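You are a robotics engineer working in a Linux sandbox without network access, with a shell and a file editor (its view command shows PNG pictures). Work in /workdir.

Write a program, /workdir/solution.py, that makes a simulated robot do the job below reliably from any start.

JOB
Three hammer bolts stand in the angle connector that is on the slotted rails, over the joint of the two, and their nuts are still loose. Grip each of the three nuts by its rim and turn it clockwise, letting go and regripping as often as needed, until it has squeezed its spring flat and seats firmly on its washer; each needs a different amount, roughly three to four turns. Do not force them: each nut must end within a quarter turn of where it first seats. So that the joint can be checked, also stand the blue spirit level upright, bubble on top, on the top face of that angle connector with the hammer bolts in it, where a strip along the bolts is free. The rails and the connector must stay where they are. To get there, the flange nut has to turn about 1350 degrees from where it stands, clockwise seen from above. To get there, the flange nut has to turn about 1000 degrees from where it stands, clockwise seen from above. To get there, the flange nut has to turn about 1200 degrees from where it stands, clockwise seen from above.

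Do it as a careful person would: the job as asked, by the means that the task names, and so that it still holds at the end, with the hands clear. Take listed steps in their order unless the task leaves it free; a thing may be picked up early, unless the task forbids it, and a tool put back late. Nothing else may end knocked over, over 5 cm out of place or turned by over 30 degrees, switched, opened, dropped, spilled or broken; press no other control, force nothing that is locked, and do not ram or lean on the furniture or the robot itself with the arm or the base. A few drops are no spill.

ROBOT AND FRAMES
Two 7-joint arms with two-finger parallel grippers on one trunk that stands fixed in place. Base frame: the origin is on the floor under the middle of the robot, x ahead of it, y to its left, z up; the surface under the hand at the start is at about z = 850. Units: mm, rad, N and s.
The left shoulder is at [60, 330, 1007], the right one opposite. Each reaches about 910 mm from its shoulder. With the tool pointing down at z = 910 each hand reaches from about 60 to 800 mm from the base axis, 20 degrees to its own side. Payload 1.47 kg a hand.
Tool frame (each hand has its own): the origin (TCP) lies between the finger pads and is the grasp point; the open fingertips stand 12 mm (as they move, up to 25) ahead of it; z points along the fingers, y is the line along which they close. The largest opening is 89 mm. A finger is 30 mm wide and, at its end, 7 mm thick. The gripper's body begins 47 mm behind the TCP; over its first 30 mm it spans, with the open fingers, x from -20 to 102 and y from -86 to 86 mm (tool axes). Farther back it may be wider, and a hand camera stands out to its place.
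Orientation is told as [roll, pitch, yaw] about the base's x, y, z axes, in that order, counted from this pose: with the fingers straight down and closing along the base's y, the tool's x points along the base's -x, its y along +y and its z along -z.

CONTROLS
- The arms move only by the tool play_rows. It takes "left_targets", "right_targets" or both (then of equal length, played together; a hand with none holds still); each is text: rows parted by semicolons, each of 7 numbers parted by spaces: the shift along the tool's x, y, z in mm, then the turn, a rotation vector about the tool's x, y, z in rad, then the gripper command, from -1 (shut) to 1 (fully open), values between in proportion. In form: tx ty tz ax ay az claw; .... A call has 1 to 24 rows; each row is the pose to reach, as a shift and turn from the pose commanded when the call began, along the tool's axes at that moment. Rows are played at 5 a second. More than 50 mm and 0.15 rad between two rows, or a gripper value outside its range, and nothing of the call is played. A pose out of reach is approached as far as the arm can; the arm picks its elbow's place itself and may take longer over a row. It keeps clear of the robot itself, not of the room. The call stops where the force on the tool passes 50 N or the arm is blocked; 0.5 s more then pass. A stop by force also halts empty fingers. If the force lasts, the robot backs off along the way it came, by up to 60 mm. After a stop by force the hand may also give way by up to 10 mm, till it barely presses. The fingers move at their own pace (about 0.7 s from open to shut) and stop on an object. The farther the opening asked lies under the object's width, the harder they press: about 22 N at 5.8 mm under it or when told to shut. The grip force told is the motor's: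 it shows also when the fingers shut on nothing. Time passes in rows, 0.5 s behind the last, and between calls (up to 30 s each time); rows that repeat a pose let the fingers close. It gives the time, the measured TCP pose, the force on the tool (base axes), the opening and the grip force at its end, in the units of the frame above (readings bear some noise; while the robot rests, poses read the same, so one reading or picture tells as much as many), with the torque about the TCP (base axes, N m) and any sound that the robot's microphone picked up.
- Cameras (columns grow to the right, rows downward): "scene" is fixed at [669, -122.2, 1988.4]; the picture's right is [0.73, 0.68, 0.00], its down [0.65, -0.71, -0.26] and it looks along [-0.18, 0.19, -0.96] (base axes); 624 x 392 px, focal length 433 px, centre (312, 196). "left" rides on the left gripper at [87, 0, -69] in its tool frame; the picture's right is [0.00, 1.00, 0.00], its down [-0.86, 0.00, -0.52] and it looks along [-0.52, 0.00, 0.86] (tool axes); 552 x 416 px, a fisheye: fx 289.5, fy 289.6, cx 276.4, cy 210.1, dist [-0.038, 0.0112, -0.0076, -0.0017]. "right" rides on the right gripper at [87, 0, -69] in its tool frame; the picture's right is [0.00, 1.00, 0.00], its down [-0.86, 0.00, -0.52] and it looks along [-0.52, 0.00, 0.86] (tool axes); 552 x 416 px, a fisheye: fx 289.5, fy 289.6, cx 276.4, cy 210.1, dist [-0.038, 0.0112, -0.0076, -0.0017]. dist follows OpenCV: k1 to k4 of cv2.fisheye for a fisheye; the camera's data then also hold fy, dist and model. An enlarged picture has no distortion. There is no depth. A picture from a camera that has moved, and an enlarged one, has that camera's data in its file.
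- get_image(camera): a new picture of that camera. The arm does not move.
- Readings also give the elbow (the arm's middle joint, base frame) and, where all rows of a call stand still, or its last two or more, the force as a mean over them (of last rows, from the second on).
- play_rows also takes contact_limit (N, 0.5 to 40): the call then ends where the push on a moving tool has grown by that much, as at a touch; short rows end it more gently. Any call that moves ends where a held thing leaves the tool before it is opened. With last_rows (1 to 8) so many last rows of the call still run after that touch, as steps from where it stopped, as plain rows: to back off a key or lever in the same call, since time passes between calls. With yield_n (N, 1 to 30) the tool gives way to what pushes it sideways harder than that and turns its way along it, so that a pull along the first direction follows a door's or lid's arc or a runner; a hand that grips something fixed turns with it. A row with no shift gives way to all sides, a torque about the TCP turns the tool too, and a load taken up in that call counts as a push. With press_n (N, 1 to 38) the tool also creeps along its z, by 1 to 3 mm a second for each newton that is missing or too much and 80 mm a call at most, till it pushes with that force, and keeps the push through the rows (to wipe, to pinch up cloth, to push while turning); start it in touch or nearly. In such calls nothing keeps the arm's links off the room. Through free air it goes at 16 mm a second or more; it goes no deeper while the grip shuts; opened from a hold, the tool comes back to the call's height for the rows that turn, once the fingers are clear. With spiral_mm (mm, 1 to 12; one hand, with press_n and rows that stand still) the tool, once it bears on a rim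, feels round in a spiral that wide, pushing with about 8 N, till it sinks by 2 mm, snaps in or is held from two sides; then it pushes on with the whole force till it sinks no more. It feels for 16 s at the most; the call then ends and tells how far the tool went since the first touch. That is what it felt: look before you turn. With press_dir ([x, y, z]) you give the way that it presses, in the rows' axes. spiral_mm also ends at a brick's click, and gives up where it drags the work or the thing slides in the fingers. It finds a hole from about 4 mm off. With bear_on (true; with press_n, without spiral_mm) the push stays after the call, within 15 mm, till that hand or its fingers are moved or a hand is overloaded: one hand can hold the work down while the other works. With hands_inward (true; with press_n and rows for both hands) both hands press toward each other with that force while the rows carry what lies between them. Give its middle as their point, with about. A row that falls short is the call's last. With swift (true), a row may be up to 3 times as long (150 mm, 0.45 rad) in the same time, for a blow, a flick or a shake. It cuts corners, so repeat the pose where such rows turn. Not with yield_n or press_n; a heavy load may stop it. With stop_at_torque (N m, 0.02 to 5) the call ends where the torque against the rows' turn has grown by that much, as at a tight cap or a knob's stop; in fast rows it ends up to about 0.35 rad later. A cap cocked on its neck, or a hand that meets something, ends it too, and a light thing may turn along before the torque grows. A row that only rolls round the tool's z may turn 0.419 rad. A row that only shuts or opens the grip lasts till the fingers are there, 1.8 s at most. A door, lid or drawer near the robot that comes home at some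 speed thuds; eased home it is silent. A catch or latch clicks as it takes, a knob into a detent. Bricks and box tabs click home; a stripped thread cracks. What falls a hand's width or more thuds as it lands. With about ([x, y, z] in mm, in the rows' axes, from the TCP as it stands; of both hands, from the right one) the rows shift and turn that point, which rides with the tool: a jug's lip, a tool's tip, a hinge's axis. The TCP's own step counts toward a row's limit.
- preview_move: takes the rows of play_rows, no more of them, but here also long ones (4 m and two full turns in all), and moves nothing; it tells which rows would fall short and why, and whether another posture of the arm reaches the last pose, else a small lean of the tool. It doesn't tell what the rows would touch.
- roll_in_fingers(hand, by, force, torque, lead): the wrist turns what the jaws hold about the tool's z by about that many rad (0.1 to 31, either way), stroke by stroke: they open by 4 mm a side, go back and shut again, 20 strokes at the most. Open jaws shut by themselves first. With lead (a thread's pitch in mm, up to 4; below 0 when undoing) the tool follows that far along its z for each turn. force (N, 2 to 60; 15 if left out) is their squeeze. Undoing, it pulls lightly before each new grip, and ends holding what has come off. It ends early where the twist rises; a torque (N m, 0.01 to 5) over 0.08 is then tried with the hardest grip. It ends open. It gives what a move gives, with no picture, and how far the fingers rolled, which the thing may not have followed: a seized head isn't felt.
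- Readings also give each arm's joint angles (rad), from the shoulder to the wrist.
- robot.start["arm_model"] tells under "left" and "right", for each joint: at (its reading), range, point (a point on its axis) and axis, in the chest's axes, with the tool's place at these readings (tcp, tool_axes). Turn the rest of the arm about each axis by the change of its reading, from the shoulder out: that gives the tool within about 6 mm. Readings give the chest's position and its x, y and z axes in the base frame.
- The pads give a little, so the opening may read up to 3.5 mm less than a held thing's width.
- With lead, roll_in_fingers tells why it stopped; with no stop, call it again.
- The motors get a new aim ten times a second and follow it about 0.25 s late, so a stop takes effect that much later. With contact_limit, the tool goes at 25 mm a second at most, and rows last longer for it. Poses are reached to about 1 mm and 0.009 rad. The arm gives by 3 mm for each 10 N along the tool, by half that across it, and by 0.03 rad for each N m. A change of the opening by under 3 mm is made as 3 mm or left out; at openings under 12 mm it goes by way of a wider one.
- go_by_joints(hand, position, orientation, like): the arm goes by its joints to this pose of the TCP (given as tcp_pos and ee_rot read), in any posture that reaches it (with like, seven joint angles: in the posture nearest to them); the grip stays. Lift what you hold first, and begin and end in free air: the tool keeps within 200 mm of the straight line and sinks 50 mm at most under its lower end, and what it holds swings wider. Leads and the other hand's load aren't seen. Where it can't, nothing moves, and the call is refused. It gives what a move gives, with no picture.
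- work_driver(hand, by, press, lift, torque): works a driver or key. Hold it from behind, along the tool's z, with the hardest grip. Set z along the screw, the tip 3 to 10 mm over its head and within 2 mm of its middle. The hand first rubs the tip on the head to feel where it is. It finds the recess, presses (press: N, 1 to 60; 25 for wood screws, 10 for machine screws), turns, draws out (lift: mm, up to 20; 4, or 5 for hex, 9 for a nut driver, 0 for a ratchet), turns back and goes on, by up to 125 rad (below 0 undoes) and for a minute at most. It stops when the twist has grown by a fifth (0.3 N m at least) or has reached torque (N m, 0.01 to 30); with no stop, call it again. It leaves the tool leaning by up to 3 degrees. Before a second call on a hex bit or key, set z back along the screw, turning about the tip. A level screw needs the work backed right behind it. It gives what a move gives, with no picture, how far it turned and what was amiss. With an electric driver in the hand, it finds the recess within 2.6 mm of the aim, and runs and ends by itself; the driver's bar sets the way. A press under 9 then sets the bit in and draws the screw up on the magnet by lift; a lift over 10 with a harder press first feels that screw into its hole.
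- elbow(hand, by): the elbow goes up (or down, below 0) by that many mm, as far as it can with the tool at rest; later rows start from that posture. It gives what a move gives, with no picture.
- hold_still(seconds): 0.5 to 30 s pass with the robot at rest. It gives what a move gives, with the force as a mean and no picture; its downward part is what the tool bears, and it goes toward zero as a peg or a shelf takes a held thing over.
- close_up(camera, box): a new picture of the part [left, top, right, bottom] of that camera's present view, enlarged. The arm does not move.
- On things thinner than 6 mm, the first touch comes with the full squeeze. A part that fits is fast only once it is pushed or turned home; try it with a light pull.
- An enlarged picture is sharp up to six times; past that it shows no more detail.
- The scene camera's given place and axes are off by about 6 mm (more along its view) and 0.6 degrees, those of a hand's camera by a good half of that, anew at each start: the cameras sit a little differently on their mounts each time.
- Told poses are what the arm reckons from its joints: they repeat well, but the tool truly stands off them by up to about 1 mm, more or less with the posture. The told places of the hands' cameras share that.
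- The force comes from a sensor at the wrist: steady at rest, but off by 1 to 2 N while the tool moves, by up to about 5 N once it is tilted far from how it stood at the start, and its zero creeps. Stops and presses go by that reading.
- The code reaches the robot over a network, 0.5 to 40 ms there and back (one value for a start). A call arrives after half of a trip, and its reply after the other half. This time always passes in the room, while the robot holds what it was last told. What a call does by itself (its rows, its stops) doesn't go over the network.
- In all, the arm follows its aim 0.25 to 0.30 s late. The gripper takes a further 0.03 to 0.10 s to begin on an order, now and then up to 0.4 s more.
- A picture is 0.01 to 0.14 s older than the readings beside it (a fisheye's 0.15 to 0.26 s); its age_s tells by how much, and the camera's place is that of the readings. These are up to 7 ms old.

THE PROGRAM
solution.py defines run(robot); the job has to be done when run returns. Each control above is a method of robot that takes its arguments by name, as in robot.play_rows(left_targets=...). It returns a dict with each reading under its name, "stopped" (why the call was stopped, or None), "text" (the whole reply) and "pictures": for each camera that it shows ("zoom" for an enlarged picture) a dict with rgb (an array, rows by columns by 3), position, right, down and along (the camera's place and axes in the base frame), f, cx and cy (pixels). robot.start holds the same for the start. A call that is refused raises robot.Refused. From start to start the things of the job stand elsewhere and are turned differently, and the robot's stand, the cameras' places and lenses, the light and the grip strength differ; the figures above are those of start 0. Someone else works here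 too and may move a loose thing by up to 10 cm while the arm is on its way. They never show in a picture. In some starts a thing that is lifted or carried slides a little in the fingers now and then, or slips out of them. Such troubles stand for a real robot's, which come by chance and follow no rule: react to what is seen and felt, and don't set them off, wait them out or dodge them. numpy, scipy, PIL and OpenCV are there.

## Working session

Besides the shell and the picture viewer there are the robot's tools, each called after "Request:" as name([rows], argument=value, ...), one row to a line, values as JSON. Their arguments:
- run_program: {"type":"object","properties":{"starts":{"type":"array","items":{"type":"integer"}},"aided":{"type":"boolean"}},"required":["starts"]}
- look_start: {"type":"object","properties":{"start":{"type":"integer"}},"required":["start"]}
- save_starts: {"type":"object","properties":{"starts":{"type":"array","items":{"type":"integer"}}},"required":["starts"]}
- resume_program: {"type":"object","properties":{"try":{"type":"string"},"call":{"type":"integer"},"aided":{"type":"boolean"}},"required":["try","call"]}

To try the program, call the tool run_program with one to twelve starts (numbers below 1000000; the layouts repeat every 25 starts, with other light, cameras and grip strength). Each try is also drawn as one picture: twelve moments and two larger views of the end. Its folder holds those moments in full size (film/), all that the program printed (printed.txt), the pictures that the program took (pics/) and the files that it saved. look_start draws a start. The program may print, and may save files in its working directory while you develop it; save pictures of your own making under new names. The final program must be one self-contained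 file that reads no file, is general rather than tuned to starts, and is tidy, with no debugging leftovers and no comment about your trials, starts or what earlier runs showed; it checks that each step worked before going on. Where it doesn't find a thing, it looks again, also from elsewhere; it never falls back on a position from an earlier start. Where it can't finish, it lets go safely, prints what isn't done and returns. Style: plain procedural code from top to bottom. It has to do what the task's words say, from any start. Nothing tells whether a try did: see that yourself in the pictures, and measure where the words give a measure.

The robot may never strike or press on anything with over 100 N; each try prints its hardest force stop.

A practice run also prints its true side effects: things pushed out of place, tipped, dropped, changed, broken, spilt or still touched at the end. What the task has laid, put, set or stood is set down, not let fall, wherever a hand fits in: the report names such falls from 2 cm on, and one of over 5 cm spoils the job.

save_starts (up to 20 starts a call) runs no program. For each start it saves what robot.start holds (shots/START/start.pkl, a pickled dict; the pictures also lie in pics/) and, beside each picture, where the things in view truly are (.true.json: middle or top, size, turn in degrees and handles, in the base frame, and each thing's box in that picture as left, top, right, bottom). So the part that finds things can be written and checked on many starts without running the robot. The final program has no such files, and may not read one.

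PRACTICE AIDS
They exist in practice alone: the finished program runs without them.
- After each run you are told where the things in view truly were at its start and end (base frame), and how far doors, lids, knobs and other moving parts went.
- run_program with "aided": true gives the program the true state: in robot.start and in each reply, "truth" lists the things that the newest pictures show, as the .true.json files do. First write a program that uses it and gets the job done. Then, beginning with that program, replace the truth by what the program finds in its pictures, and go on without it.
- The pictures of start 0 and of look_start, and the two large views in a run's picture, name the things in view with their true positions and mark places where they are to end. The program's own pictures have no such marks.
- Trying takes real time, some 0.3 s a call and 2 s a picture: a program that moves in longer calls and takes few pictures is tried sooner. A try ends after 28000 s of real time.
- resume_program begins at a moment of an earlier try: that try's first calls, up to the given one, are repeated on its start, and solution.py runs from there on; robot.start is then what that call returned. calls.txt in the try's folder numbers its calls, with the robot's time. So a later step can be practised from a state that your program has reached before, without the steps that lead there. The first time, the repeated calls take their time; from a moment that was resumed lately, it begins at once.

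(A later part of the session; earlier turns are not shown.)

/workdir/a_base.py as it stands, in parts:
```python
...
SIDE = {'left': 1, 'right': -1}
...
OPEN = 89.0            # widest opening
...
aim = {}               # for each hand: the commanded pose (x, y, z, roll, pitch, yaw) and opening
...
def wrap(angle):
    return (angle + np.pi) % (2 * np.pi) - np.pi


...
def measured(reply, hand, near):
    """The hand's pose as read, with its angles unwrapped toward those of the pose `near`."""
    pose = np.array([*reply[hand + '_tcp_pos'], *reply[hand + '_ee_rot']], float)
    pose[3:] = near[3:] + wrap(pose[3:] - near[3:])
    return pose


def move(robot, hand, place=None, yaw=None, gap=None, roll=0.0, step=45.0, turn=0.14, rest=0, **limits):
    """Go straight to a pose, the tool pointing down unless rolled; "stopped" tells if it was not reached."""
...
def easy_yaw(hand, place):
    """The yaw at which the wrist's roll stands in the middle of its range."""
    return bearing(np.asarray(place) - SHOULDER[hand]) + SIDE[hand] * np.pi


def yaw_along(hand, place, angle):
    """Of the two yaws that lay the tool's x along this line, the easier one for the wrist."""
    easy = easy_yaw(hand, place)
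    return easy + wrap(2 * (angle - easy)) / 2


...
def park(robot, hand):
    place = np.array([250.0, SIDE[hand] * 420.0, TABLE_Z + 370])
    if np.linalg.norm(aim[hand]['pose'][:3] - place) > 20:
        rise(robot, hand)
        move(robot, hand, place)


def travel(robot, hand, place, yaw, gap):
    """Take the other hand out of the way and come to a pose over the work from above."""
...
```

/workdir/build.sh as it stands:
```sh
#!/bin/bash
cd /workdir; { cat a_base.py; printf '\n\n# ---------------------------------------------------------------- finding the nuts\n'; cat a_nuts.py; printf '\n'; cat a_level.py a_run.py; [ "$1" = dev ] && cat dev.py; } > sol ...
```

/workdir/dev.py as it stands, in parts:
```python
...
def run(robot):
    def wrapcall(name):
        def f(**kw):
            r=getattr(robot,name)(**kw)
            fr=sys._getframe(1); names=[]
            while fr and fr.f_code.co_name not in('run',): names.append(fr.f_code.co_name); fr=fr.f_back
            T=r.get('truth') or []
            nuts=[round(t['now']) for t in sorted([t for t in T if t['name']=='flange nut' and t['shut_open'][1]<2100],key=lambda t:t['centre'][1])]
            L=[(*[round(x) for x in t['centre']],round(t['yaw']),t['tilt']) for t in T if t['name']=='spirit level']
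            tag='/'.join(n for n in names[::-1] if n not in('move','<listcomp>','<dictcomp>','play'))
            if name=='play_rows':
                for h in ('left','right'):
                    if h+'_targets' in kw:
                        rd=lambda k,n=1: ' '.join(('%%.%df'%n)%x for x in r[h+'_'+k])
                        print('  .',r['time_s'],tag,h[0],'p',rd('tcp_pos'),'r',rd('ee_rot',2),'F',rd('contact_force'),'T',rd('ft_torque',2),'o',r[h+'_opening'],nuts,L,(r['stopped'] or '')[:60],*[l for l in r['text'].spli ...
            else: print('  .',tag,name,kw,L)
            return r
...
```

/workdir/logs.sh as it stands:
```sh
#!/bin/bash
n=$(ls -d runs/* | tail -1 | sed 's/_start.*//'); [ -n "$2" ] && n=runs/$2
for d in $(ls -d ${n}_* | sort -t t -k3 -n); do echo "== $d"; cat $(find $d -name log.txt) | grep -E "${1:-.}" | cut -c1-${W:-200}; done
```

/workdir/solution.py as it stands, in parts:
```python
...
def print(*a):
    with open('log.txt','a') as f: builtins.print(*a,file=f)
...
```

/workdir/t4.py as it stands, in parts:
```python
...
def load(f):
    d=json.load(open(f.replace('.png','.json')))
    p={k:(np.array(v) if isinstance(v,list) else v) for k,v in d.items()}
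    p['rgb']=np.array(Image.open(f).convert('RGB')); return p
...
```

```bash
cd /workdir && cat a_base.py > solution.py && cat >> solution.py <<'EOF'
def run(robot):
    print(robot.start['text'])
    print({k:v for k,v in robot.start.items() if 'joint' in k or 'elbow' in k})
    for hand in SIDE:
        aim[hand] = {'pose': measured(robot.start, hand, np.zeros(6)), 'gap': 32}
    r=move(robot,'right',[501,99,1055])
    print(r['text'])
    try:
        r=robot.preview_move(right_targets='30 30 0 0 0 0 0'); print(r['text'])
    except Exception as e: print(e)
    r=robot.get_image(camera='scene')
    r=robot.elbow(hand='right',by=100); print(r['text'])
    r=move(robot,'right',[501,99,1055]); print(r['text'])
    r=robot.elbow(hand='right',by=-200); print(r['text'])
    r=move(robot,'right',[501,99,1055]); print(r['text'])
EOF
python - <<'EOF'
import pickle
s=pickle.load(open('/workdir/shots/0/start.pkl','rb'))
for h in ('left','right'):
    print(h,[j['range'] for j in s['arm_model'][h]['joints']] if 'joints' in s['arm_model'][h] else s['arm_model'][h])
EOF
```

```text
left {'at': [0.97599, -0.39026, -0.18605, 1.38265, -0.08412, 2.14169, -2.38272], 'range': [[-3.05433, 3.05433], [-2.02458, 2.05949], [-3.05433, 3.05433], [-0.05236, 3.15905], [-3.05433, 3.05433], [-1.65806, 3.10669], [-3.05433, 3.05433]], 'point': [[60.0, 330.0, 0.0], [60.0, 330.0, 0.0], [-2.5, 422.3, 271.0], [32.3, 388.3, 290.6], [215.8, 223.5, 540.6], [215.8, 223.5, 540.6], [270.9, 171.2, 443.6]], 'axis': [[0.0, 0.0, -1.0], [0.8283, 0.5603, 0.0], [0.2132, -0.3151, -0.9248], [0.7181, 0.6924, -0.0704], [-0.611, 0.5787, -0.5402], [0.6875, 0.7261, 0.0002], [0.0, -0.0004, 1.0]], 'slides': [False, False, False, False, False, False, False], 'tcp': [270.9, 171.3, 293.8], 'tool_axes': [[-1.0, -0.0008, 0.0],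 [-0.0008, 1.0, 0.0004], [0.0, 0.0004, -1.0]]}
right {'at': [0.68277, -0.1138, 0.09721, 1.19346, 0.01257, 2.06071, -2.35619], 'range': [[-3.05433, 3.05433], [-2.02458, 2.05949], [-3.05433, 3.05433], [-0.05236, 3.15905], [-3.05433, 3.05433], [-1.65806, 3.10669], [-3.05433, 3.05433]], 'point': [[60.0, -330.0, 0.0], [60.0, -330.0, 0.0], [34.2, -351.0, 291.1], [71.3, -314.3, 297.0], [258.4, -125.8, 526.8], [258.4, -125.8, 526.8], [312.2, -72.0, 429.8]], 'axis': [[0.0, 0.0, 1.0], [-0.631, 0.7758, 0.0], [-0.0881, -0.0716, 0.9935], [-0.7028, 0.7113, -0.011], [0.6238, 0.6236, 0.4711], [-0.7071, 0.7071, 0.0001], [0.0003, 0.0005, -1.0]], 'slides': [False, False, False, False, False, False, False], 'tcp': [312.2, -71.9, 280.0], 'tool_axes': [[-1.0, 0.0001, -0.0003], [0.0001, 1.0, 0.0005], [0.0003, 0.0005, -1.0]]}
```

Request:
resume_program(try="022_start206", call=127)

```text
start 206: the program ran to its end; ended at 226 s after 7 calls; force stops 0; side effects: none; picture: runs/023_start206/film.png
truly, at the start (base frame, mm): flange nut middle [503.0, -102.0, 975.0], turned to 700.0 degrees (shut 0.0, open 2051.0); flange nut middle [501.0, -2.0, 974.0], turned to 1050.0 degrees (shut 0.0, open 2051.0); flange nut middle [500.0, 98.0, 975.0], turned to 850.0 degrees (shut 0.0, open 2051.0); spirit level middle [803.0, 104.0, 876.0], turned -6.0 degrees; angle connector middle [484.0, 73.0, 916.0], turned 90.0 degrees; sprung washer middle [500.0, 98.0, 961.0], slid to 8.0 (shut 0.0, open 18.0); hammer bolt middle [500.0, 98.0, 965.0], turned 90.0 degrees; sprung washer middle [503.0, -102.0, 961.0], slid to 8.0 (shut 0.0, open 18.0); hammer bolt middle [503.0, -102.0, 965.0], turned 91.0 degrees; sprung washer middle [501.0, -2.0, 961.0], slid to 8.0 (shut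 0.0, open 18.0); hammer bolt middle [501.0, -2.0, 965.0], turned 91.0 degrees; slotted rail middle [505.0, -242.0, 900.0], turned 91.0 degrees; slotted rail middle [500.0, 341.0, 900.0], turned 90.0 degrees
truly, at the end (base frame, mm): flange nut middle [503.0, -101.0, 969.0], turned to 2054.4 degrees (shut 0.0, open 2051.0); flange nut middle [501.0, -1.0, 969.0], turned to 2057.1 degrees (shut 0.0, open 2051.0); flange nut middle [500.0, 98.0, 975.0], turned to 850.0 degrees (shut 0.0, open 2051.0); spirit level middle [803.0, 104.0, 876.0], turned -6.0 degrees; angle connector middle [484.0, 73.0, 916.0], turned 90.0 degrees; sprung washer middle [500.0, 98.0, 961.0], slid to 8.0 (shut 0.0, open 18.0); hammer bolt middle [500.0, 98.0, 965.0], turned 90.0 degrees; sprung washer middle [501.0, -1.0, 961.0], slid to 7.9 (shut 0.0, open 18.0); hammer bolt middle [501.0, -1.0, 965.0], turned 87.0 degrees; sprung washer middle [503.0, -101.0, 961.0], slid to 7.9 (shut 0.0, open 18.0); hammer bolt middle [503.0, -101.0, 965.0], turned 88.0 degrees; slotted rail middle [500.0, 342.0, 900.0], turned 90.0 degrees; slotted rail middle [505.0, -242.0, 900.0], turned 91.0 degrees
truly, parts that move: flange nut turns from 0 (shut) to 2051 (open) degrees: 700 at the start, 700 to 700 on the way, 700 at the end; flange nut turns from 0 (shut) to 2051 (open) degrees: 1050 at the start, 1050 to 1050 on the way, 1050 at the end; flange nut turns from 0 (shut) to 2051 (open) degrees: 850 at the start, 850 to 850 on the way, 850 at the end; sprung washer slides from 0 (shut) to 18 (open) mm: 8 at the start, -0 to 8 on the way, 7.9 at the end; direction switch slides from -5 (shut) to 5 (open) mm: 5 at the start, 5 to 5 on the way, 5 at the end; flange nut turns from 0 (shut) to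 3703 (open) degrees: -0 at the start, -0 to -0 on the way, -0 at the end; pack release key slides from 0 (shut) to 4 (open) mm: -0 at the start, -0 to -0 on the way, -0 at the end; flange nut turns from 0 (shut) to 2051 (open) degrees: 700.5 at the start, 700.5 to 700.5 on the way, 700.5 at the end
-0.5, 0.3]
left_ft_torque: [0.09, 0.02, 0.01]
left_opening: 0.0
left_gripper_force: 22.9
left_joint angles: [0.63, -0.869, -0.391, 1.852, -0.339, 2.098, -1.356]
left_elbow: [-83.9, 460.0, 1233.1]
right_tcp_pos: [500.8, 54.3, 1054.8]
right_ee_rot: [0.004, -0.002, -0.793]
right_contact_force: [0.0, -0.1, -0.5]
right_ft_torque: [0.01, 0.01, 0.0]
right_opening: 32.0
right_gripper_force: 0.0
right_joint angles: [3.056, -0.88, -1.621, 1.222, -0.901, 1.752, -1.168]
right_elbow: [290.9, -297.2, 1192.0]
right hand out of reach, approached as far as the arm can: row 1 (row 1: joint 1 at its end (1 is at the shoulder); short by 45.0 mm and 0.0 rad)
right joints allow a turn about the tool's z of: [4.189, -1.92]
chest position: [0.1, 0.1, 1006.9]
chest axes: [[1.0, 0.0, 0.0], [0.0, 1.0, 0.0], [0.0, 0.0, 1.0]]
time_s: 225.3
left_tcp_pos: [250.1, 419.4, 1220.3]
left_ee_rot: [0.003, 0.003, 1.588]
left_contact_force: [0.0, -0.3, 0.3]
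left_ft_torque: [0.06, 0.0, 0.0]
left_opening: 0.0
left_gripper_force: 22.8
left_joint angles: [0.63, -0.869, -0.391, 1.852, -0.339, 2.098, -1.356]
left_elbow: [-83.9, 460.0, 1233.1]
right_tcp_pos: [500.7, 54.3, 1054.7]
right_ee_rot: [0.002, -0.002, -0.793]
right_contact_force: [0.0, 0.0, -0.3]
right_ft_torque: [0.01, 0.01, 0.0]
right_opening: 32.0
right_gripper_force: 0.0
right_joint angles: [3.058, -0.902, -1.592, 1.218, -0.93, 1.77, -1.157]
right_elbow: [294.0, -297.0, 1187.9]
right hand out of reach, approached as far as the arm can: row 1
chest position: [0.1, 0.1, 1006.9]
chest axes: [[1.0, 0.0, 0.0], [0.0, 1.0, 0.0], [0.0, 0.0, 1.0]]
time_s: 226.1
left_tcp_pos: [250.1, 419.4, 1220.3]
left_ee_rot: [0.003, 0.003, 1.588]
left_contact_force: [0.1, -0.5, 0.6]
left_ft_torque: [0.08, 0.02, 0.0]
left_opening: 0.0
left_gripper_force: 22.8
left_joint angles: [0.63, -0.869, -0.391, 1.852, -0.339, 2.098, -1.356]
left_elbow: [-83.9, 460.0, 1233.1]
right_tcp_pos: [500.8, 54.3, 1054.9]
right_ee_rot: [0.002, -0.002, -0.793]
right_contact_force: [0.0, -0.1, -0.3]
right_ft_torque: [0.01, 0.01, 0.0]
right_opening: 32.0
right_gripper_force: 0.1
right_joint angles: [3.058, -0.901, -1.592, 1.218, -0.93, 1.77, -1.157]
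right_elbow: [294.0, -297.0, 1187.9]
right hand out of reach, approached as far as the arm can: row 1 (row 1: joint 1 at its end (1 is at the shoulder); short by 45.0 mm and 0.0 rad)
right joints allow a turn about the tool's z of: [4.189, -1.92]
chest position: [0.1, 0.1, 1006.9]
chest axes: [[1.0, 0.0, 0.0], [0.0, 1.0, 0.0], [0.0, 0.0, 1.0]]
```

```bash
cd /workdir && grep -vE "^left_|chest|torque|opening|gripper_force|contact" runs/023_start206/printed.txt | cut -c1-250
```

```text
time_s: 221.3
right_tcp_pos: [501.2, -0.1, 1054.8]
right_ee_rot: [0.002, 0.004, -0.789]
right_joint angles: [3.019, -1.372, -0.963, 1.363, -1.473, 2.196, -1.019]
right_elbow: [344.2, -322.1, 1094.0]
right joints allow a turn about the tool's z of: [4.014, -1.92]
{'left_joint angles': [0.63, -0.869, -0.391, 1.852, -0.339, 2.098, -1.356], 'left_elbow': [-83.9, 460.0, 1233.1], 'right_joint angles': [3.019, -1.372, -0.963, 1.363, -1.473, 2.196, -1.019], 'right_elbow': [344.2, -322.1, 1094.0], "right joints allow
time_s: 222.6
right_tcp_pos: [500.7, 54.3, 1054.8]
right_ee_rot: [0.002, -0.004, -0.793]
right_joint angles: [3.06, -0.901, -1.592, 1.216, -0.93, 1.772, -1.157]
right_elbow: [294.0, -297.0, 1188.0]
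right hand out of reach, approached as far as the arm can: row 2 (row 2: joint 1 at its end (1 is at the shoulder); short by 11.0 mm and 0.0 rad)
right joints allow a turn about the tool's z of: [4.189, -1.92]
right hand would fall short: row 1 (row 1: joint 1 at its end (1 is at the shoulder); short by 42.0 mm and 0.0 rad; another posture of the arm reaches the last pose)
time_s: 223.6
right_tcp_pos: [500.9, 54.3, 1054.9]
right_ee_rot: [0.004, -0.002, -0.793]
right_joint angles: [3.056, -0.88, -1.621, 1.222, -0.901, 1.752, -1.168]
right_elbow: [290.9, -297.2, 1192.0]
right hand out of reach, approached as far as the arm can: row 1
time_s: 224.4
right_tcp_pos: [500.8, 54.3, 1054.8]
right_ee_rot: [0.004, -0.002, -0.793]
right_joint angles: [3.056, -0.88, -1.621, 1.222, -0.901, 1.752, -1.168]
right_elbow: [290.9, -297.2, 1192.0]
right hand out of reach, approached as far as the arm can: row 1 (row 1: joint 1 at its end (1 is at the shoulder); short by 45.0 mm and 0.0 rad)
right joints allow a turn about the tool's z of: [4.189, -1.92]
time_s: 225.3
right_tcp_pos: [500.7, 54.3, 1054.7]
right_ee_rot: [0.002, -0.002, -0.793]
right_joint angles: [3.058, -0.902, -1.592, 1.218, -0.93, 1.77, -1.157]
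right_elbow: [294.0, -297.0, 1187.9]
right hand out of reach, approached as far as the arm can: row 1
time_s: 226.1
right_tcp_pos: [500.8, 54.3, 1054.9]
right_ee_rot: [0.002, -0.002, -0.793]
right_joint angles: [3.058, -0.901, -1.592, 1.218, -0.93, 1.77, -1.157]
right_elbow: [294.0, -297.0, 1187.9]
right hand out of reach, approached as far as the arm can: row 1 (row 1: joint 1 at its end (1 is at the shoulder); short by 45.0 mm and 0.0 rad)
right joints allow a turn about the tool's z of: [4.189, -1.92]
```

```bash
cd /workdir && cat a_base.py > solution.py && cat >> solution.py <<'EOF'
def show(tag,hand,r):
    why=[l[-110:] for l in r['text'].split('\n') if 'out of reach' in l]
    with open('log.txt','a') as f: print(tag,hand,np.round(r[hand+'_tcp_pos']).tolist(),r[hand+'_ee_rot'][2],np.round(r[hand+'_joint angles'],2).tolist(),np.round(r[hand+'_elbow']).tolist(),r['stopped'],why,file=f)
def tour(robot,hand):
    s=SIDE[hand]
    for x,y in [(400,100),(360,-70),(500,200),(500,0),(500,-100),(460,-170),(650,250),(650,0),(360,200)]:
        p=np.array([x,s*y,1075.])
        r=travel(robot,hand,p,easy_yaw(hand,p),0); show('easy %d %d'%(x,s*y),hand,r)
        r=move(robot,hand,p,yaw_along(hand,p,np.pi/2)); show('  along',hand,r)
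    park(robot,hand); show('park',hand,robot.hold_still(seconds=0.5))
    p=np.array([500,-s*100,1075.])
    r=travel(robot,hand,p,easy_yaw(hand,p),0); show('again',hand,r)
def run(robot):
    for hand in SIDE:
        aim[hand] = {'pose': measured(robot.start, hand, np.zeros(6)), 'gap': OPEN}
    for hand in SIDE:
        tour(robot,hand)
        s=SIDE[hand]
        p=np.array([480,s*100,1200.]); yaw=easy_yaw(hand,p)
        r=travel(robot,hand,p,yaw,0); show('before',hand,r)
        r=robot.go_by_joints(hand=hand,position=p.tolist(),orientation=[0,0,float(wrap(yaw))],like=[0.5,0.5,0,1,0,1.6,0]); show('JOINTS',hand,r)
        tour(robot,hand)
EOF
```

```text
(no output)
```

Request:
run_program(starts=[206])

```text
start 206: the program ran to its end; ended at 195 s after 91 calls; force stops 0; side effects: none; picture: runs/024_start206/film.png
truly, at the start (base frame, mm): flange nut middle [503.0, -102.0, 975.0], turned to 700.0 degrees (shut 0.0, open 2051.0); flange nut middle [501.0, -2.0, 974.0], turned to 1050.0 degrees (shut 0.0, open 2051.0); flange nut middle [500.0, 98.0, 975.0], turned to 850.0 degrees (shut 0.0, open 2051.0); spirit level middle [803.0, 104.0, 876.0], turned -6.0 degrees; angle connector middle [484.0, 73.0, 916.0], turned 90.0 degrees; sprung washer middle [500.0, 98.0, 961.0], slid to 8.0 (shut 0.0, open 18.0); hammer bolt middle [500.0, 98.0, 965.0], turned 90.0 degrees; sprung washer middle [503.0, -102.0, 961.0], slid to 8.0 (shut 0.0, open 18.0); hammer bolt middle [503.0, -102.0, 965.0], turned 91.0 degrees; sprung washer middle [501.0, -2.0, 961.0], slid to 8.0 (shut 0.0, open 18.0); hammer bolt middle [501.0, -2.0, 965.0], turned 91.0 degrees; slotted rail middle [505.0, -242.0, 900.0], turned 91.0 degrees; slotted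 rail middle [500.0, 341.0, 900.0], turned 90.0 degrees
truly, at the end (base frame, mm): flange nut middle [503.0, -102.0, 975.0], turned to 700.0 degrees (shut 0.0, open 2051.0); flange nut middle [501.0, -2.0, 974.0], turned to 1050.0 degrees (shut 0.0, open 2051.0); flange nut middle [500.0, 98.0, 975.0], turned to 850.0 degrees (shut 0.0, open 2051.0); spirit level middle [803.0, 104.0, 876.0], turned -6.0 degrees; angle connector middle [484.0, 73.0, 916.0], turned 90.0 degrees; sprung washer middle [500.0, 98.0, 961.0], slid to 8.0 (shut 0.0, open 18.0); hammer bolt middle [500.0, 98.0, 965.0], turned 90.0 degrees; sprung washer middle [501.0, -2.0, 961.0], slid to 8.0 (shut 0.0, open 18.0); hammer bolt middle [501.0, -2.0, 965.0], turned 91.0 degrees; sprung washer middle [503.0, -102.0, 961.0], slid to 8.0 (shut 0.0, open 18.0); hammer bolt middle [503.0, -102.0, 965.0], turned 91.0 degrees; slotted rail middle [500.0, 341.0, 900.0], turned 90.0 degrees; slotted rail middle [505.0, -242.0, 900.0], turned 91.0 degrees
truly, parts that move: flange nut turns from 0 (shut) to 2051 (open) degrees: 700 at the start, 700 to 700 on the way, 700 at the end; flange nut turns from 0 (shut) to 2051 (open) degrees: 1050 at the start, 1050 to 1050 on the way, 1050 at the end; flange nut turns from 0 (shut) to 2051 (open) degrees: 850 at the start, 850 to 850 on the way, 850 at the end; sprung washer slides from 0 (shut) to 18 (open) mm: 8 at the start, -0 to 8 on the way, 8 at the end; direction switch slides from -5 (shut) to 5 (open) mm: 5 at the start, 5 to 5 on the way, 5 at the end; pack release key slides from 0 (shut) to 4 (open) mm: -0 at the start, -0 to -0 on the way, -0 at the end; wrench trigger slides from 0 (shut) to 8 (open) mm: -0 at the start, -0 to -0 on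 the way, -0 at the end; flange nut turns from 0 (shut) to 3703 (open) degrees: -0 at the start, -0 to -0 on the way, -0 at the end
```

```bash
cd /workdir && W=260 ./logs.sh
```

```text
== runs/024_start206
easy 400 100 left [400.0, 100.0, 1074.0] 2.545 [0.7, -0.23, -0.09, 1.97, -0.02, 1.4, 0.02] [51.0, 344.0, 1304.0] None []
  along left [400.0, 100.0, 1076.0] 1.567 [0.78, -0.24, -0.16, 1.97, -0.04, 1.4, -0.94] [53.0, 348.0, 1304.0] None []
easy 360 -70 left [360.0, -70.0, 1076.0] 2.217 [0.87, 0.07, 0.06, 1.65, -0.0, 1.42, 0.0] [104.0, 273.0, 1296.0] None []
  along left [361.0, -70.0, 1076.0] 1.567 [0.84, 0.08, 0.09, 1.64, -0.01, 1.42, -0.64] [106.0, 272.0, 1295.0] None []
easy 500 200 left [500.0, 200.0, 1076.0] 2.853 [0.48, -0.07, -0.19, 1.81, -0.02, 1.4, 0.01] [92.0, 324.0, 1303.0] None []
  along left [501.0, 200.0, 1076.0] 1.571 [0.5, -0.07, -0.21, 1.81, -0.01, 1.4, -1.27] [92.0, 325.0, 1303.0] None []
easy 500 0 left [500.0, -0.0, 1075.0] 2.496 [0.79, 0.26, -0.18, 1.4, 0.04, 1.48, -0.03] [156.0, 247.0, 1276.0] None []
  along left [501.0, 0.0, 1075.0] 1.571 [0.7, 0.26, -0.07, 1.4, 0.02, 1.48, -0.94] [159.0, 252.0, 1277.0] None []
easy 500 -100 left [501.0, -100.0, 1076.0] 2.365 [0.83, 0.57, -0.11, 0.94, 0.06, 1.63, -0.03] [201.0, 183.0, 1225.0] None []
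  along left [500.0, -100.0, 1075.0] 1.569 [0.76, 0.56, 0.02, 0.96, -0.01, 1.62, -0.79] [205.0, 191.0, 1227.0] None []
easy 460 -170 left [460.0, -170.0, 1076.0] 2.25 [0.91, 0.78, -0.05, 0.6, 0.03, 1.76, -0.01] [211.0, 140.0, 1179.0] None []
  along left [460.0, -170.0, 1075.0] 1.571 [0.88, 0.78, 0.05, 0.59, -0.04, 1.77, -0.66] [214.0, 141.0, 1179.0] None []
easy 650 250 left [650.0, 250.0, 1074.0] 3.007 [0.38, 0.48, -0.37, 1.12, 0.17, 1.57, -0.09] [233.0, 282.0, 1245.0] None []
  along left [650.0, 250.0, 1076.0] 1.571 [0.26, 0.46, -0.19, 1.12, 0.08, 1.56, -1.48] [233.0, 294.0, 1247.0] None []
easy 650 0 left [650.0, 70.0, 1075.0] 2.333 [0.46, 0.9, -0.2, 0.39, 0.16, 1.86, -0.43] [299.0, 224.0, 1150.0] fell short ['of reach, approached as far as the arm can: row 6 (row 6: the arm is stretched; short by 9.0 mm and 0.035 rad)']
  along left [647.0, 66.0, 1073.0] 2.274 [0.45, 0.86, -0.12, 0.46, 0.1, 1.82, -0.47] [293.0, 224.0, 1159.0] fell short [' of reach, approached as far as the arm can: row 1 (row 1: the arm is stretched; short by 7.0 mm and 0.07 rad)']
easy 360 200 left [360.0, 202.0, 1075.0] 2.728 [0.44, -0.52, -0.03, 2.22, -0.01, 1.44, 0.0] [-30.0, 373.0, 1288.0] None []
  along left [361.0, 200.0, 1075.0] 1.565 [0.67, -0.52, -0.2, 2.21, -0.1, 1.45, -1.06] [-14.0, 402.0, 1286.0] None []
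park left [251.0, 420.0, 1220.0] 1.567 [0.57, -0.86, -0.37, 1.86, -0.33, 2.08, -1.42] [-88.0, 448.0, 1236.0] None []
again left [501.0, -100.0, 1074.0] 2.363 [0.71, 0.57, 0.11, 0.94, -0.06, 1.63, 0.02] [210.0, 193.0, 1225.0] None []
before left [479.0, 100.0, 1199.0] 2.648 [0.49, 0.12, 0.01, 1.22, -0.0, 1.81, 0.01] [137.0, 288.0, 1292.0] None []
JOINTS left [481.0, 100.0, 1200.0] 2.644 [0.7, 0.13, -0.23, 1.21, 0.03, 1.81, -0.02] [135.0, 282.0, 1291.0] None []
easy 400 100 left [400.0, 100.0, 1076.0] 2.541 [0.85, -0.24, -0.22, 1.97, -0.05, 1.4, 0.04] [56.0, 352.0, 1304.0] None []
  along left [401.0, 100.0, 1075.0] 1.569 [0.92, -0.24, -0.29, 1.97, -0.07, 1.4, -0.92] [59.0, 356.0, 1304.0] None []
easy 360 -70 left [360.0, -70.0, 1076.0] 2.209 [1.0, 0.08, -0.08, 1.64, 0.0, 1.43, -0.01] [103.0, 270.0, 1295.0] None []
  along left [360.0, -70.0, 1076.0] 1.572 [0.97, 0.07, -0.04, 1.64, 0.0, 1.43, -0.64] [104.0, 270.0, 1295.0] None []
easy 500 200 left [500.0, 200.0, 1074.0] 2.855 [0.61, -0.08, -0.31, 1.82, -0.02, 1.4, 0.02] [91.0, 328.0, 1303.0] None []
  along left [500.0, 200.0, 1075.0] 1.573 [0.62, -0.08, -0.32, 1.81, -0.02, 1.4, -1.26] [92.0, 327.0, 1303.0] None []
easy 500 0 left [500.0, 0.0, 1074.0] 2.496 [0.78, 0.26, -0.16, 1.41, 0.04, 1.47, -0.03] [155.0, 248.0, 1277.0] None []
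  along left [500.0, 0.0, 1075.0] 1.571 [0.69, 0.26, -0.06, 1.41, 0.02, 1.48, -0.94] [159.0, 252.0, 1277.0] None []
easy 500 -100 left [500.0, -101.0, 1075.0] 2.372 [0.83, 0.57, -0.1, 0.94, 0.06, 1.63, -0.02] [201.0, 184.0, 1225.0] None []
  along left [500.0, -100.0, 1075.0] 1.569 [0.79, 0.57, -0.03, 0.95, 0.02, 1.63, -0.81] [203.0, 187.0, 1226.0] None []
easy 460 -170 left [460.0, -170.0, 1075.0] 2.246 [0.93, 0.78, -0.1, 0.58, 0.07, 1.77, -0.02] [211.0, 138.0, 1177.0] None []
  along left [460.0, -170.0, 1076.0] 1.567 [0.9, 0.79, 0.0, 0.57, 0.0, 1.78, -0.68] [213.0, 139.0, 1176.0] None []
easy 650 250 left [650.0, 250.0, 1075.0] 3.007 [0.39, 0.48, -0.39, 1.12, 0.18, 1.57, -0.1] [233.0, 281.0, 1244.0] None []
  along left [650.0, 250.0, 1076.0] 1.571 [0.24, 0.46, -0.16, 1.13, 0.07, 1.56, -1.47] [233.0, 296.0, 1247.0] None []
easy 650 0 left [650.0, 71.0, 1074.0] 2.334 [0.46, 0.88, -0.2, 0.43, 0.15, 1.84, -0.43] [295.0, 224.0, 1155.0] fell short ['of reach, approached as far as the arm can: row 6 (row 6: the arm is stretched; short by 8.0 mm and 0.035 rad)']
  along left [648.0, 66.0, 1074.0] 2.272 [0.46, 0.93, -0.18, 0.33, 0.14, 1.88, -0.48] [302.0, 221.0, 1141.0] fell short [' of reach, approached as far as the arm can: row 1 (row 1: the arm is stretched; short by 7.0 mm and 0.07 rad)']
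easy 360 200 left [360.0, 201.0, 1075.0] 2.73 [0.73, -0.54, -0.24, 2.21, -0.12, 1.45, 0.12] [-11.0, 411.0, 1285.0] None []
  along left [361.0, 200.0, 1075.0] 1.571 [0.99, -0.58, -0.43, 2.2, -0.23, 1.48, -0.92] [12.0, 442.0, 1279.0] None []
park left [250.0, 420.0, 1220.0] 1.571 [0.84, -0.94, -0.42, 1.84, -0.41, 2.16, -1.22] [-63.0, 501.0, 1218.0] None []
again left [500.0, -100.0, 1075.0] 2.367 [0.9, 0.57, -0.21, 0.96, 0.11, 1.62, -0.05] [194.0, 180.0, 1226.0] None []
easy 400 -100 right [400.0, -100.0, 1076.0] -2.548 [0.4, -0.23, 0.16, 1.97, 0.04, 1.4, -0.04] [41.0, -329.0, 1304.0] None []
  along right [400.0, -101.0, 1075.0] -1.572 [0.5, -0.24, 0.08, 1.98, 0.02, 1.4, -1.0] [42.0, -335.0, 1304.0] None []
easy 360 70 right [360.0, 69.0, 1075.0] -2.218 [0.62, 0.07, 0.33, 1.65, -0.03, 1.42, 0.02] [108.0, -275.0, 1296.0] None []
  along right [360.0, 70.0, 1075.0] -1.569 [0.59, 0.07, 0.35, 1.65, -0.02, 1.42, -0.63] [108.0, -276.0, 1296.0] None []
easy 500 -200 right [500.0, -200.0, 1076.0] -2.855 [0.25, -0.07, 0.04, 1.81, 0.0, 1.4, -0.0] [91.0, -320.0, 1303.0] None []
  along right [501.0, -200.0, 1074.0] -1.567 [0.28, -0.06, 0.01, 1.81, 0.0, 1.4, -1.29] [92.0, -320.0, 1303.0] None []
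easy 500 0 right [499.0, 1.0, 1074.0] -2.494 [0.5, 0.26, 0.17, 1.41, -0.04, 1.48, 0.03] [166.0, -261.0, 1276.0] None []
  along right [500.0, -0.0, 1074.0] -1.571 [0.42, 0.26, 0.27, 1.41, -0.07, 1.48, -0.88] [169.0, -266.0, 1276.0] None []
easy 500 100 right [500.0, 100.0, 1075.0] -2.367 [0.7, 0.57, 0.14, 0.95, -0.08, 1.63, 0.03] [211.0, -195.0, 1225.0] None []
  along right [500.0, 100.0, 1075.0] -1.571 [0.63, 0.58, 0.26, 0.95, -0.14, 1.63, -0.73] [216.0, -200.0, 1225.0] None []
easy 460 170 right [460.0, 170.0, 1075.0] -2.246 [0.84, 0.79, 0.16, 0.58, -0.12, 1.78, 0.04] [217.0, -142.0, 1176.0] None []
  along right [460.0, 170.0, 1075.0] -1.571 [0.82, 0.8, 0.25, 0.56, -0.18, 1.79, -0.62] [219.0, -142.0, 1174.0] None []
easy 650 -250 right [650.0, -251.0, 1075.0] -3.006 [0.19, 0.45, -0.09, 1.13, 0.04, 1.56, -0.02] [233.0, -301.0, 1248.0] None []
  along right [650.0, -249.0, 1075.0] -1.569 [0.06, 0.46, 0.12, 1.12, -0.05, 1.56, -1.41] [235.0, -314.0, 1247.0] None []
easy 650 0 right [650.0, -70.0, 1074.0] -2.332 [0.41, 0.92, 0.04, 0.33, -0.04, 1.88, -0.39] [303.0, -222.0, 1141.0] fell short ['of reach, approached as far as the arm can: row 6 (row 6: the arm is stretched; short by 8.0 mm and 0.035 rad)']
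  along right [648.0, -65.0, 1074.0] -2.274 [0.41, 0.88, 0.05, 0.42, -0.04, 1.84, -0.44] [296.0, -224.0, 1153.0] fell short [' of reach, approached as far as the arm can: row 1 (row 1: the arm is stretched; short by 7.0 mm and 0.07 rad)']
easy 360 -200 right [361.0, -201.0, 1074.0] -2.733 [0.39, -0.51, 0.01, 2.21, 0.01, 1.44, -0.01] [-31.0, -366.0, 1288.0] None []
  along right [360.0, -200.0, 1075.0] -1.562 [0.62, -0.52, -0.16, 2.21, -0.08, 1.45, -1.09] [-18.0, -396.0, 1287.0] None []
park right [250.0, -421.0, 1220.0] -1.566 [0.53, -0.84, -0.37, 1.86, -0.31, 2.07, -1.45] [-91.0, -441.0, 1238.0] None []
again right [500.0, 99.0, 1075.0] -2.365 [0.68, 0.58, 0.16, 0.94, -0.09, 1.63, 0.04] [212.0, -196.0, 1225.0] None []
before right [479.0, -101.0, 1200.0] -2.642 [0.45, 0.12, 0.06, 1.22, -0.01, 1.8, 0.01] [136.0, -290.0, 1292.0] None []
JOINTS right [480.0, -100.0, 1200.0] -2.642 [0.74, 0.12, -0.27, 1.22, 0.03, 1.8, -0.02] [133.0, -282.0, 1292.0] None []
easy 400 -100 right [400.0, -100.0, 1075.0] -2.543 [0.8, -0.24, -0.18, 1.97, -0.04, 1.4, 0.03] [54.0, -350.0, 1304.0] None []
  along right [400.0, -100.0, 1075.0] -1.569 [0.94, -0.24, -0.3, 1.97, -0.07, 1.4, -0.92] [60.0, -357.0, 1303.0] None []
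easy 360 70 right [360.0, 70.0, 1075.0] -2.218 [1.01, 0.07, -0.09, 1.64, 0.01, 1.42, -0.0] [103.0, -270.0, 1295.0] None []
  along right [360.0, 70.0, 1075.0] -1.569 [0.98, 0.07, -0.06, 1.65, 0.0, 1.42, -0.65] [103.0, -271.0, 1295.0] None []
easy 500 -200 right [500.0, -200.0, 1076.0] -2.855 [0.62, -0.07, -0.32, 1.8, -0.02, 1.4, 0.02] [93.0, -327.0, 1303.0] None []
  along right [500.0, -200.0, 1074.0] -1.564 [0.63, -0.07, -0.33, 1.81, -0.03, 1.4, -1.27] [93.0, -327.0, 1303.0] None []
easy 500 0 right [500.0, -0.0, 1074.0] -2.501 [0.79, 0.27, -0.18, 1.4, 0.04, 1.48, -0.03] [156.0, -246.0, 1276.0] None []
  along right [500.0, 0.0, 1074.0] -1.571 [0.7, 0.26, -0.06, 1.41, 0.01, 1.47, -0.94] [158.0, -252.0, 1277.0] None []
easy 500 100 right [500.0, 99.0, 1074.0] -2.365 [0.87, 0.56, -0.17, 0.96, 0.09, 1.62, -0.04] [196.0, -182.0, 1227.0] None []
  along right [500.0, 100.0, 1075.0] -1.567 [0.79, 0.56, -0.03, 0.96, 0.01, 1.62, -0.81] [202.0, -188.0, 1227.0] None []
easy 460 170 right [460.0, 170.0, 1074.0] -2.245 [0.93, 0.77, -0.1, 0.62, 0.06, 1.75, -0.02] [208.0, -139.0, 1182.0] None []
  along right [460.0, 170.0, 1076.0] -1.567 [0.89, 0.77, 0.01, 0.61, 0.0, 1.76, -0.68] [212.0, -142.0, 1180.0] None []
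easy 650 -250 right [651.0, -250.0, 1075.0] -3.002 [0.39, 0.48, -0.39, 1.11, 0.18, 1.58, -0.1] [234.0, -281.0, 1244.0] None []
  along right [650.0, -250.0, 1074.0] -1.569 [0.28, 0.47, -0.22, 1.12, 0.09, 1.57, -1.49] [234.0, -292.0, 1245.0] None []
easy 650 0 right [650.0, -72.0, 1074.0] -2.328 [0.46, 0.91, -0.21, 0.37, 0.17, 1.87, -0.44] [300.0, -224.0, 1147.0] fell short ['f reach, approached as far as the arm can: row 6 (row 6: the arm is stretched; short by 10.0 mm and 0.035 rad)']
  along right [648.0, -67.0, 1073.0] -2.265 [0.46, 0.91, -0.21, 0.37, 0.17, 1.87, -0.49] [300.0, -222.0, 1146.0] fell short [' of reach, approached as far as the arm can: row 1 (row 1: the arm is stretched; short by 7.0 mm and 0.07 rad)']
easy 360 -200 right [360.0, -199.0, 1075.0] -2.738 [0.83, -0.55, -0.31, 2.21, -0.16, 1.46, 0.18] [-3.0, -423.0, 1283.0] None []
  along right [360.0, -200.0, 1075.0] -1.569 [1.12, -0.61, -0.51, 2.2, -0.28, 1.5, -0.86] [26.0, -459.0, 1273.0] None []
park right [250.0, -420.0, 1220.0] -1.571 [0.94, -0.97, -0.44, 1.83, -0.44, 2.19, -1.15] [-49.0, -517.0, 1211.0] None []
again right [500.0, 100.0, 1075.0] -2.363 [0.96, 0.58, -0.33, 0.96, 0.18, 1.63, -0.09] [189.0, -175.0, 1226.0] None []
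```

```bash
cd /workdir && python - <<'EOF'
s=open('dev.py').read()
s=s.replace("'o',r[h+'_opening'],nuts","'o',r[h+'_opening'],'J',rd('joint angles'),nuts")
open('dev.py','w').write(s)
EOF
./build.sh dev
```

```text
670 solution.py
```

Request:
run_program(starts=[206,210], aided=true)

```text
start 206: the program ran to its end; ended at 313 s after 196 calls; force stops 0; side effects: none; picture: runs/025_start206/film.png
truly, at the start (base frame, mm): flange nut middle [503.0, -102.0, 975.0], turned to 700.0 degrees (shut 0.0, open 2051.0); flange nut middle [501.0, -2.0, 974.0], turned to 1050.0 degrees (shut 0.0, open 2051.0); flange nut middle [500.0, 98.0, 975.0], turned to 850.0 degrees (shut 0.0, open 2051.0); spirit level middle [803.0, 104.0, 876.0], turned -6.0 degrees; angle connector middle [484.0, 73.0, 916.0], turned 90.0 degrees; sprung washer middle [500.0, 98.0, 961.0], slid to 8.0 (shut 0.0, open 18.0); hammer bolt middle [500.0, 98.0, 965.0], turned 90.0 degrees; sprung washer middle [503.0, -102.0, 961.0], slid to 8.0 (shut 0.0, open 18.0); hammer bolt middle [503.0, -102.0, 965.0], turned 91.0 degrees; sprung washer middle [501.0, -2.0, 961.0], slid to 8.0 (shut 0.0, open 18.0); hammer bolt middle [501.0, -2.0, 965.0], turned 91.0 degrees; slotted rail middle [505.0, -242.0, 900.0], turned 91.0 degrees; slotted rail middle [500.0, 341.0, 900.0], turned 90.0 degrees
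truly, at the end (base frame, mm): flange nut middle [503.0, -101.0, 969.0], turned to 2056.1 degrees (shut 0.0, open 2051.0); flange nut middle [501.0, -1.0, 969.0], turned to 2054.0 degrees (shut 0.0, open 2051.0); flange nut middle [500.0, 98.0, 975.0], turned to 850.0 degrees (shut 0.0, open 2051.0); spirit level middle [465.0, 72.0, 984.0], turned -89.0 degrees; angle connector middle [484.0, 73.0, 916.0], turned 90.0 degrees; slotted rail middle [500.0, 342.0, 900.0], turned 90.0 degrees; slotted rail middle [505.0, -242.0, 900.0], turned 91.0 degrees; direction switch middle [617.0, -573.0, 1013.0], slid to 5.0 (shut -5.0, open 5.0)
truly, parts that move: flange nut turns from 0 (shut) to 2051 (open) degrees: 700 at the start, 700 to 700 on the way, 700 at the end; flange nut turns from 0 (shut) to 2051 (open) degrees: 1050 at the start, 1050 to 1050 on the way, 1050 at the end; flange nut turns from 0 (shut) to 2051 (open) degrees: 850 at the start, 850 to 850 on the way, 850 at the end; sprung washer slides from 0 (shut) to 18 (open) mm: 8 at the start, 7.9 to 8 on the way, 7.9 at the end; direction switch slides from -5 (shut) to 5 (open) mm: 5 at the start, 5 to 5 on the way, 5 at the end; flange nut turns from 0 (shut) to 3703 (open) degrees: -0 at the start, -0 to -0 on the way, -0 at the end; flange nut turns from 0 (shut) to 2051 (open) degrees: 700.5 at the start, 700.5 to 700.5 on the way, 700.5 at the end; flange nut turns from 0 (shut) to 2051 (open) degrees: 881.6 at the start, 881.6 to 882.4 on the way, 882.4 at the end

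start 210: the program ran to its end; ended at 336 s after 196 calls; force stops 0; side effects: none; picture: runs/025_start210/film.png
truly, at the start (base frame, mm): flange nut middle [503.0, -102.0, 975.0], turned to 700.0 degrees (shut 0.0, open 2051.0); flange nut middle [501.0, -2.0, 974.0], turned to 1050.0 degrees (shut 0.0, open 2051.0); flange nut middle [500.0, 98.0, 975.0], turned to 850.0 degrees (shut 0.0, open 2051.0); spirit level middle [780.0, 131.0, 876.0], turned -37.0 degrees; angle connector middle [484.0, 73.0, 916.0], turned 90.0 degrees; sprung washer middle [503.0, -102.0, 961.0], slid to 8.0 (shut 0.0, open 18.0); hammer bolt middle [503.0, -102.0, 965.0], turned 91.0 degrees; sprung washer middle [501.0, -2.0, 961.0], slid to 8.0 (shut 0.0, open 18.0); hammer bolt middle [501.0, -2.0, 965.0], turned 91.0 degrees; slotted rail middle [505.0, -242.0, 900.0], turned 91.0 degrees; sprung washer middle [500.0, 98.0, 961.0], slid to 8.0 (shut 0.0, open 18.0); hammer bolt middle [500.0, 98.0, 965.0], turned 90.0 degrees
truly, at the end (base frame, mm): flange nut middle [503.0, -103.0, 969.0], turned to 2055.2 degrees (shut 0.0, open 2051.0); flange nut middle [502.0, -3.0, 969.0], turned to 2055.4 degrees (shut 0.0, open 2051.0); flange nut middle [500.0, 97.0, 969.0], turned to 2054.4 degrees (shut 0.0, open 2051.0); spirit level middle [464.0, 73.0, 984.0], turned -89.0 degrees; angle connector middle [485.0, 73.0, 916.0], turned 90.0 degrees; slotted rail middle [500.0, 341.0, 900.0], turned 90.0 degrees; slotted rail middle [505.0, -242.0, 900.0], turned 91.0 degrees; direction switch middle [616.0, -573.0, 1013.0], slid to 5.0 (shut -5.0, open 5.0)
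truly, parts that move: flange nut turns from 0 (shut) to 2051 (open) degrees: 700 at the start, 700 to 700 on the way, 700 at the end; flange nut turns from 0 (shut) to 2051 (open) degrees: 1050 at the start, 1050 to 1051.2 on the way, 1051.2 at the end; flange nut turns from 0 (shut) to 2051 (open) degrees: 850 at the start, 848.1 to 850 on the way, 848.1 at the end; sprung washer slides from 0 (shut) to 18 (open) mm: 8 at the start, -0 to 8 on the way, 7.9 at the end; direction switch slides from -5 (shut) to 5 (open) mm: 5 at the start, 5 to 5 on the way, 5 at the end; flange nut turns from 0 (shut) to 3703 (open) degrees: -0 at the start, -0 to -0 on the way, -0 at the end; flange nut turns from 0 (shut) to 2051 (open) degrees: 879.9 at the start, 879.9 to 879.9 on the way, 879.9 at the end; flange nut turns from 0 (shut) to 2051 (open) degrees: 879.9 at the start, 879.9 to 879.9 on the way, 879.9 at the end
```

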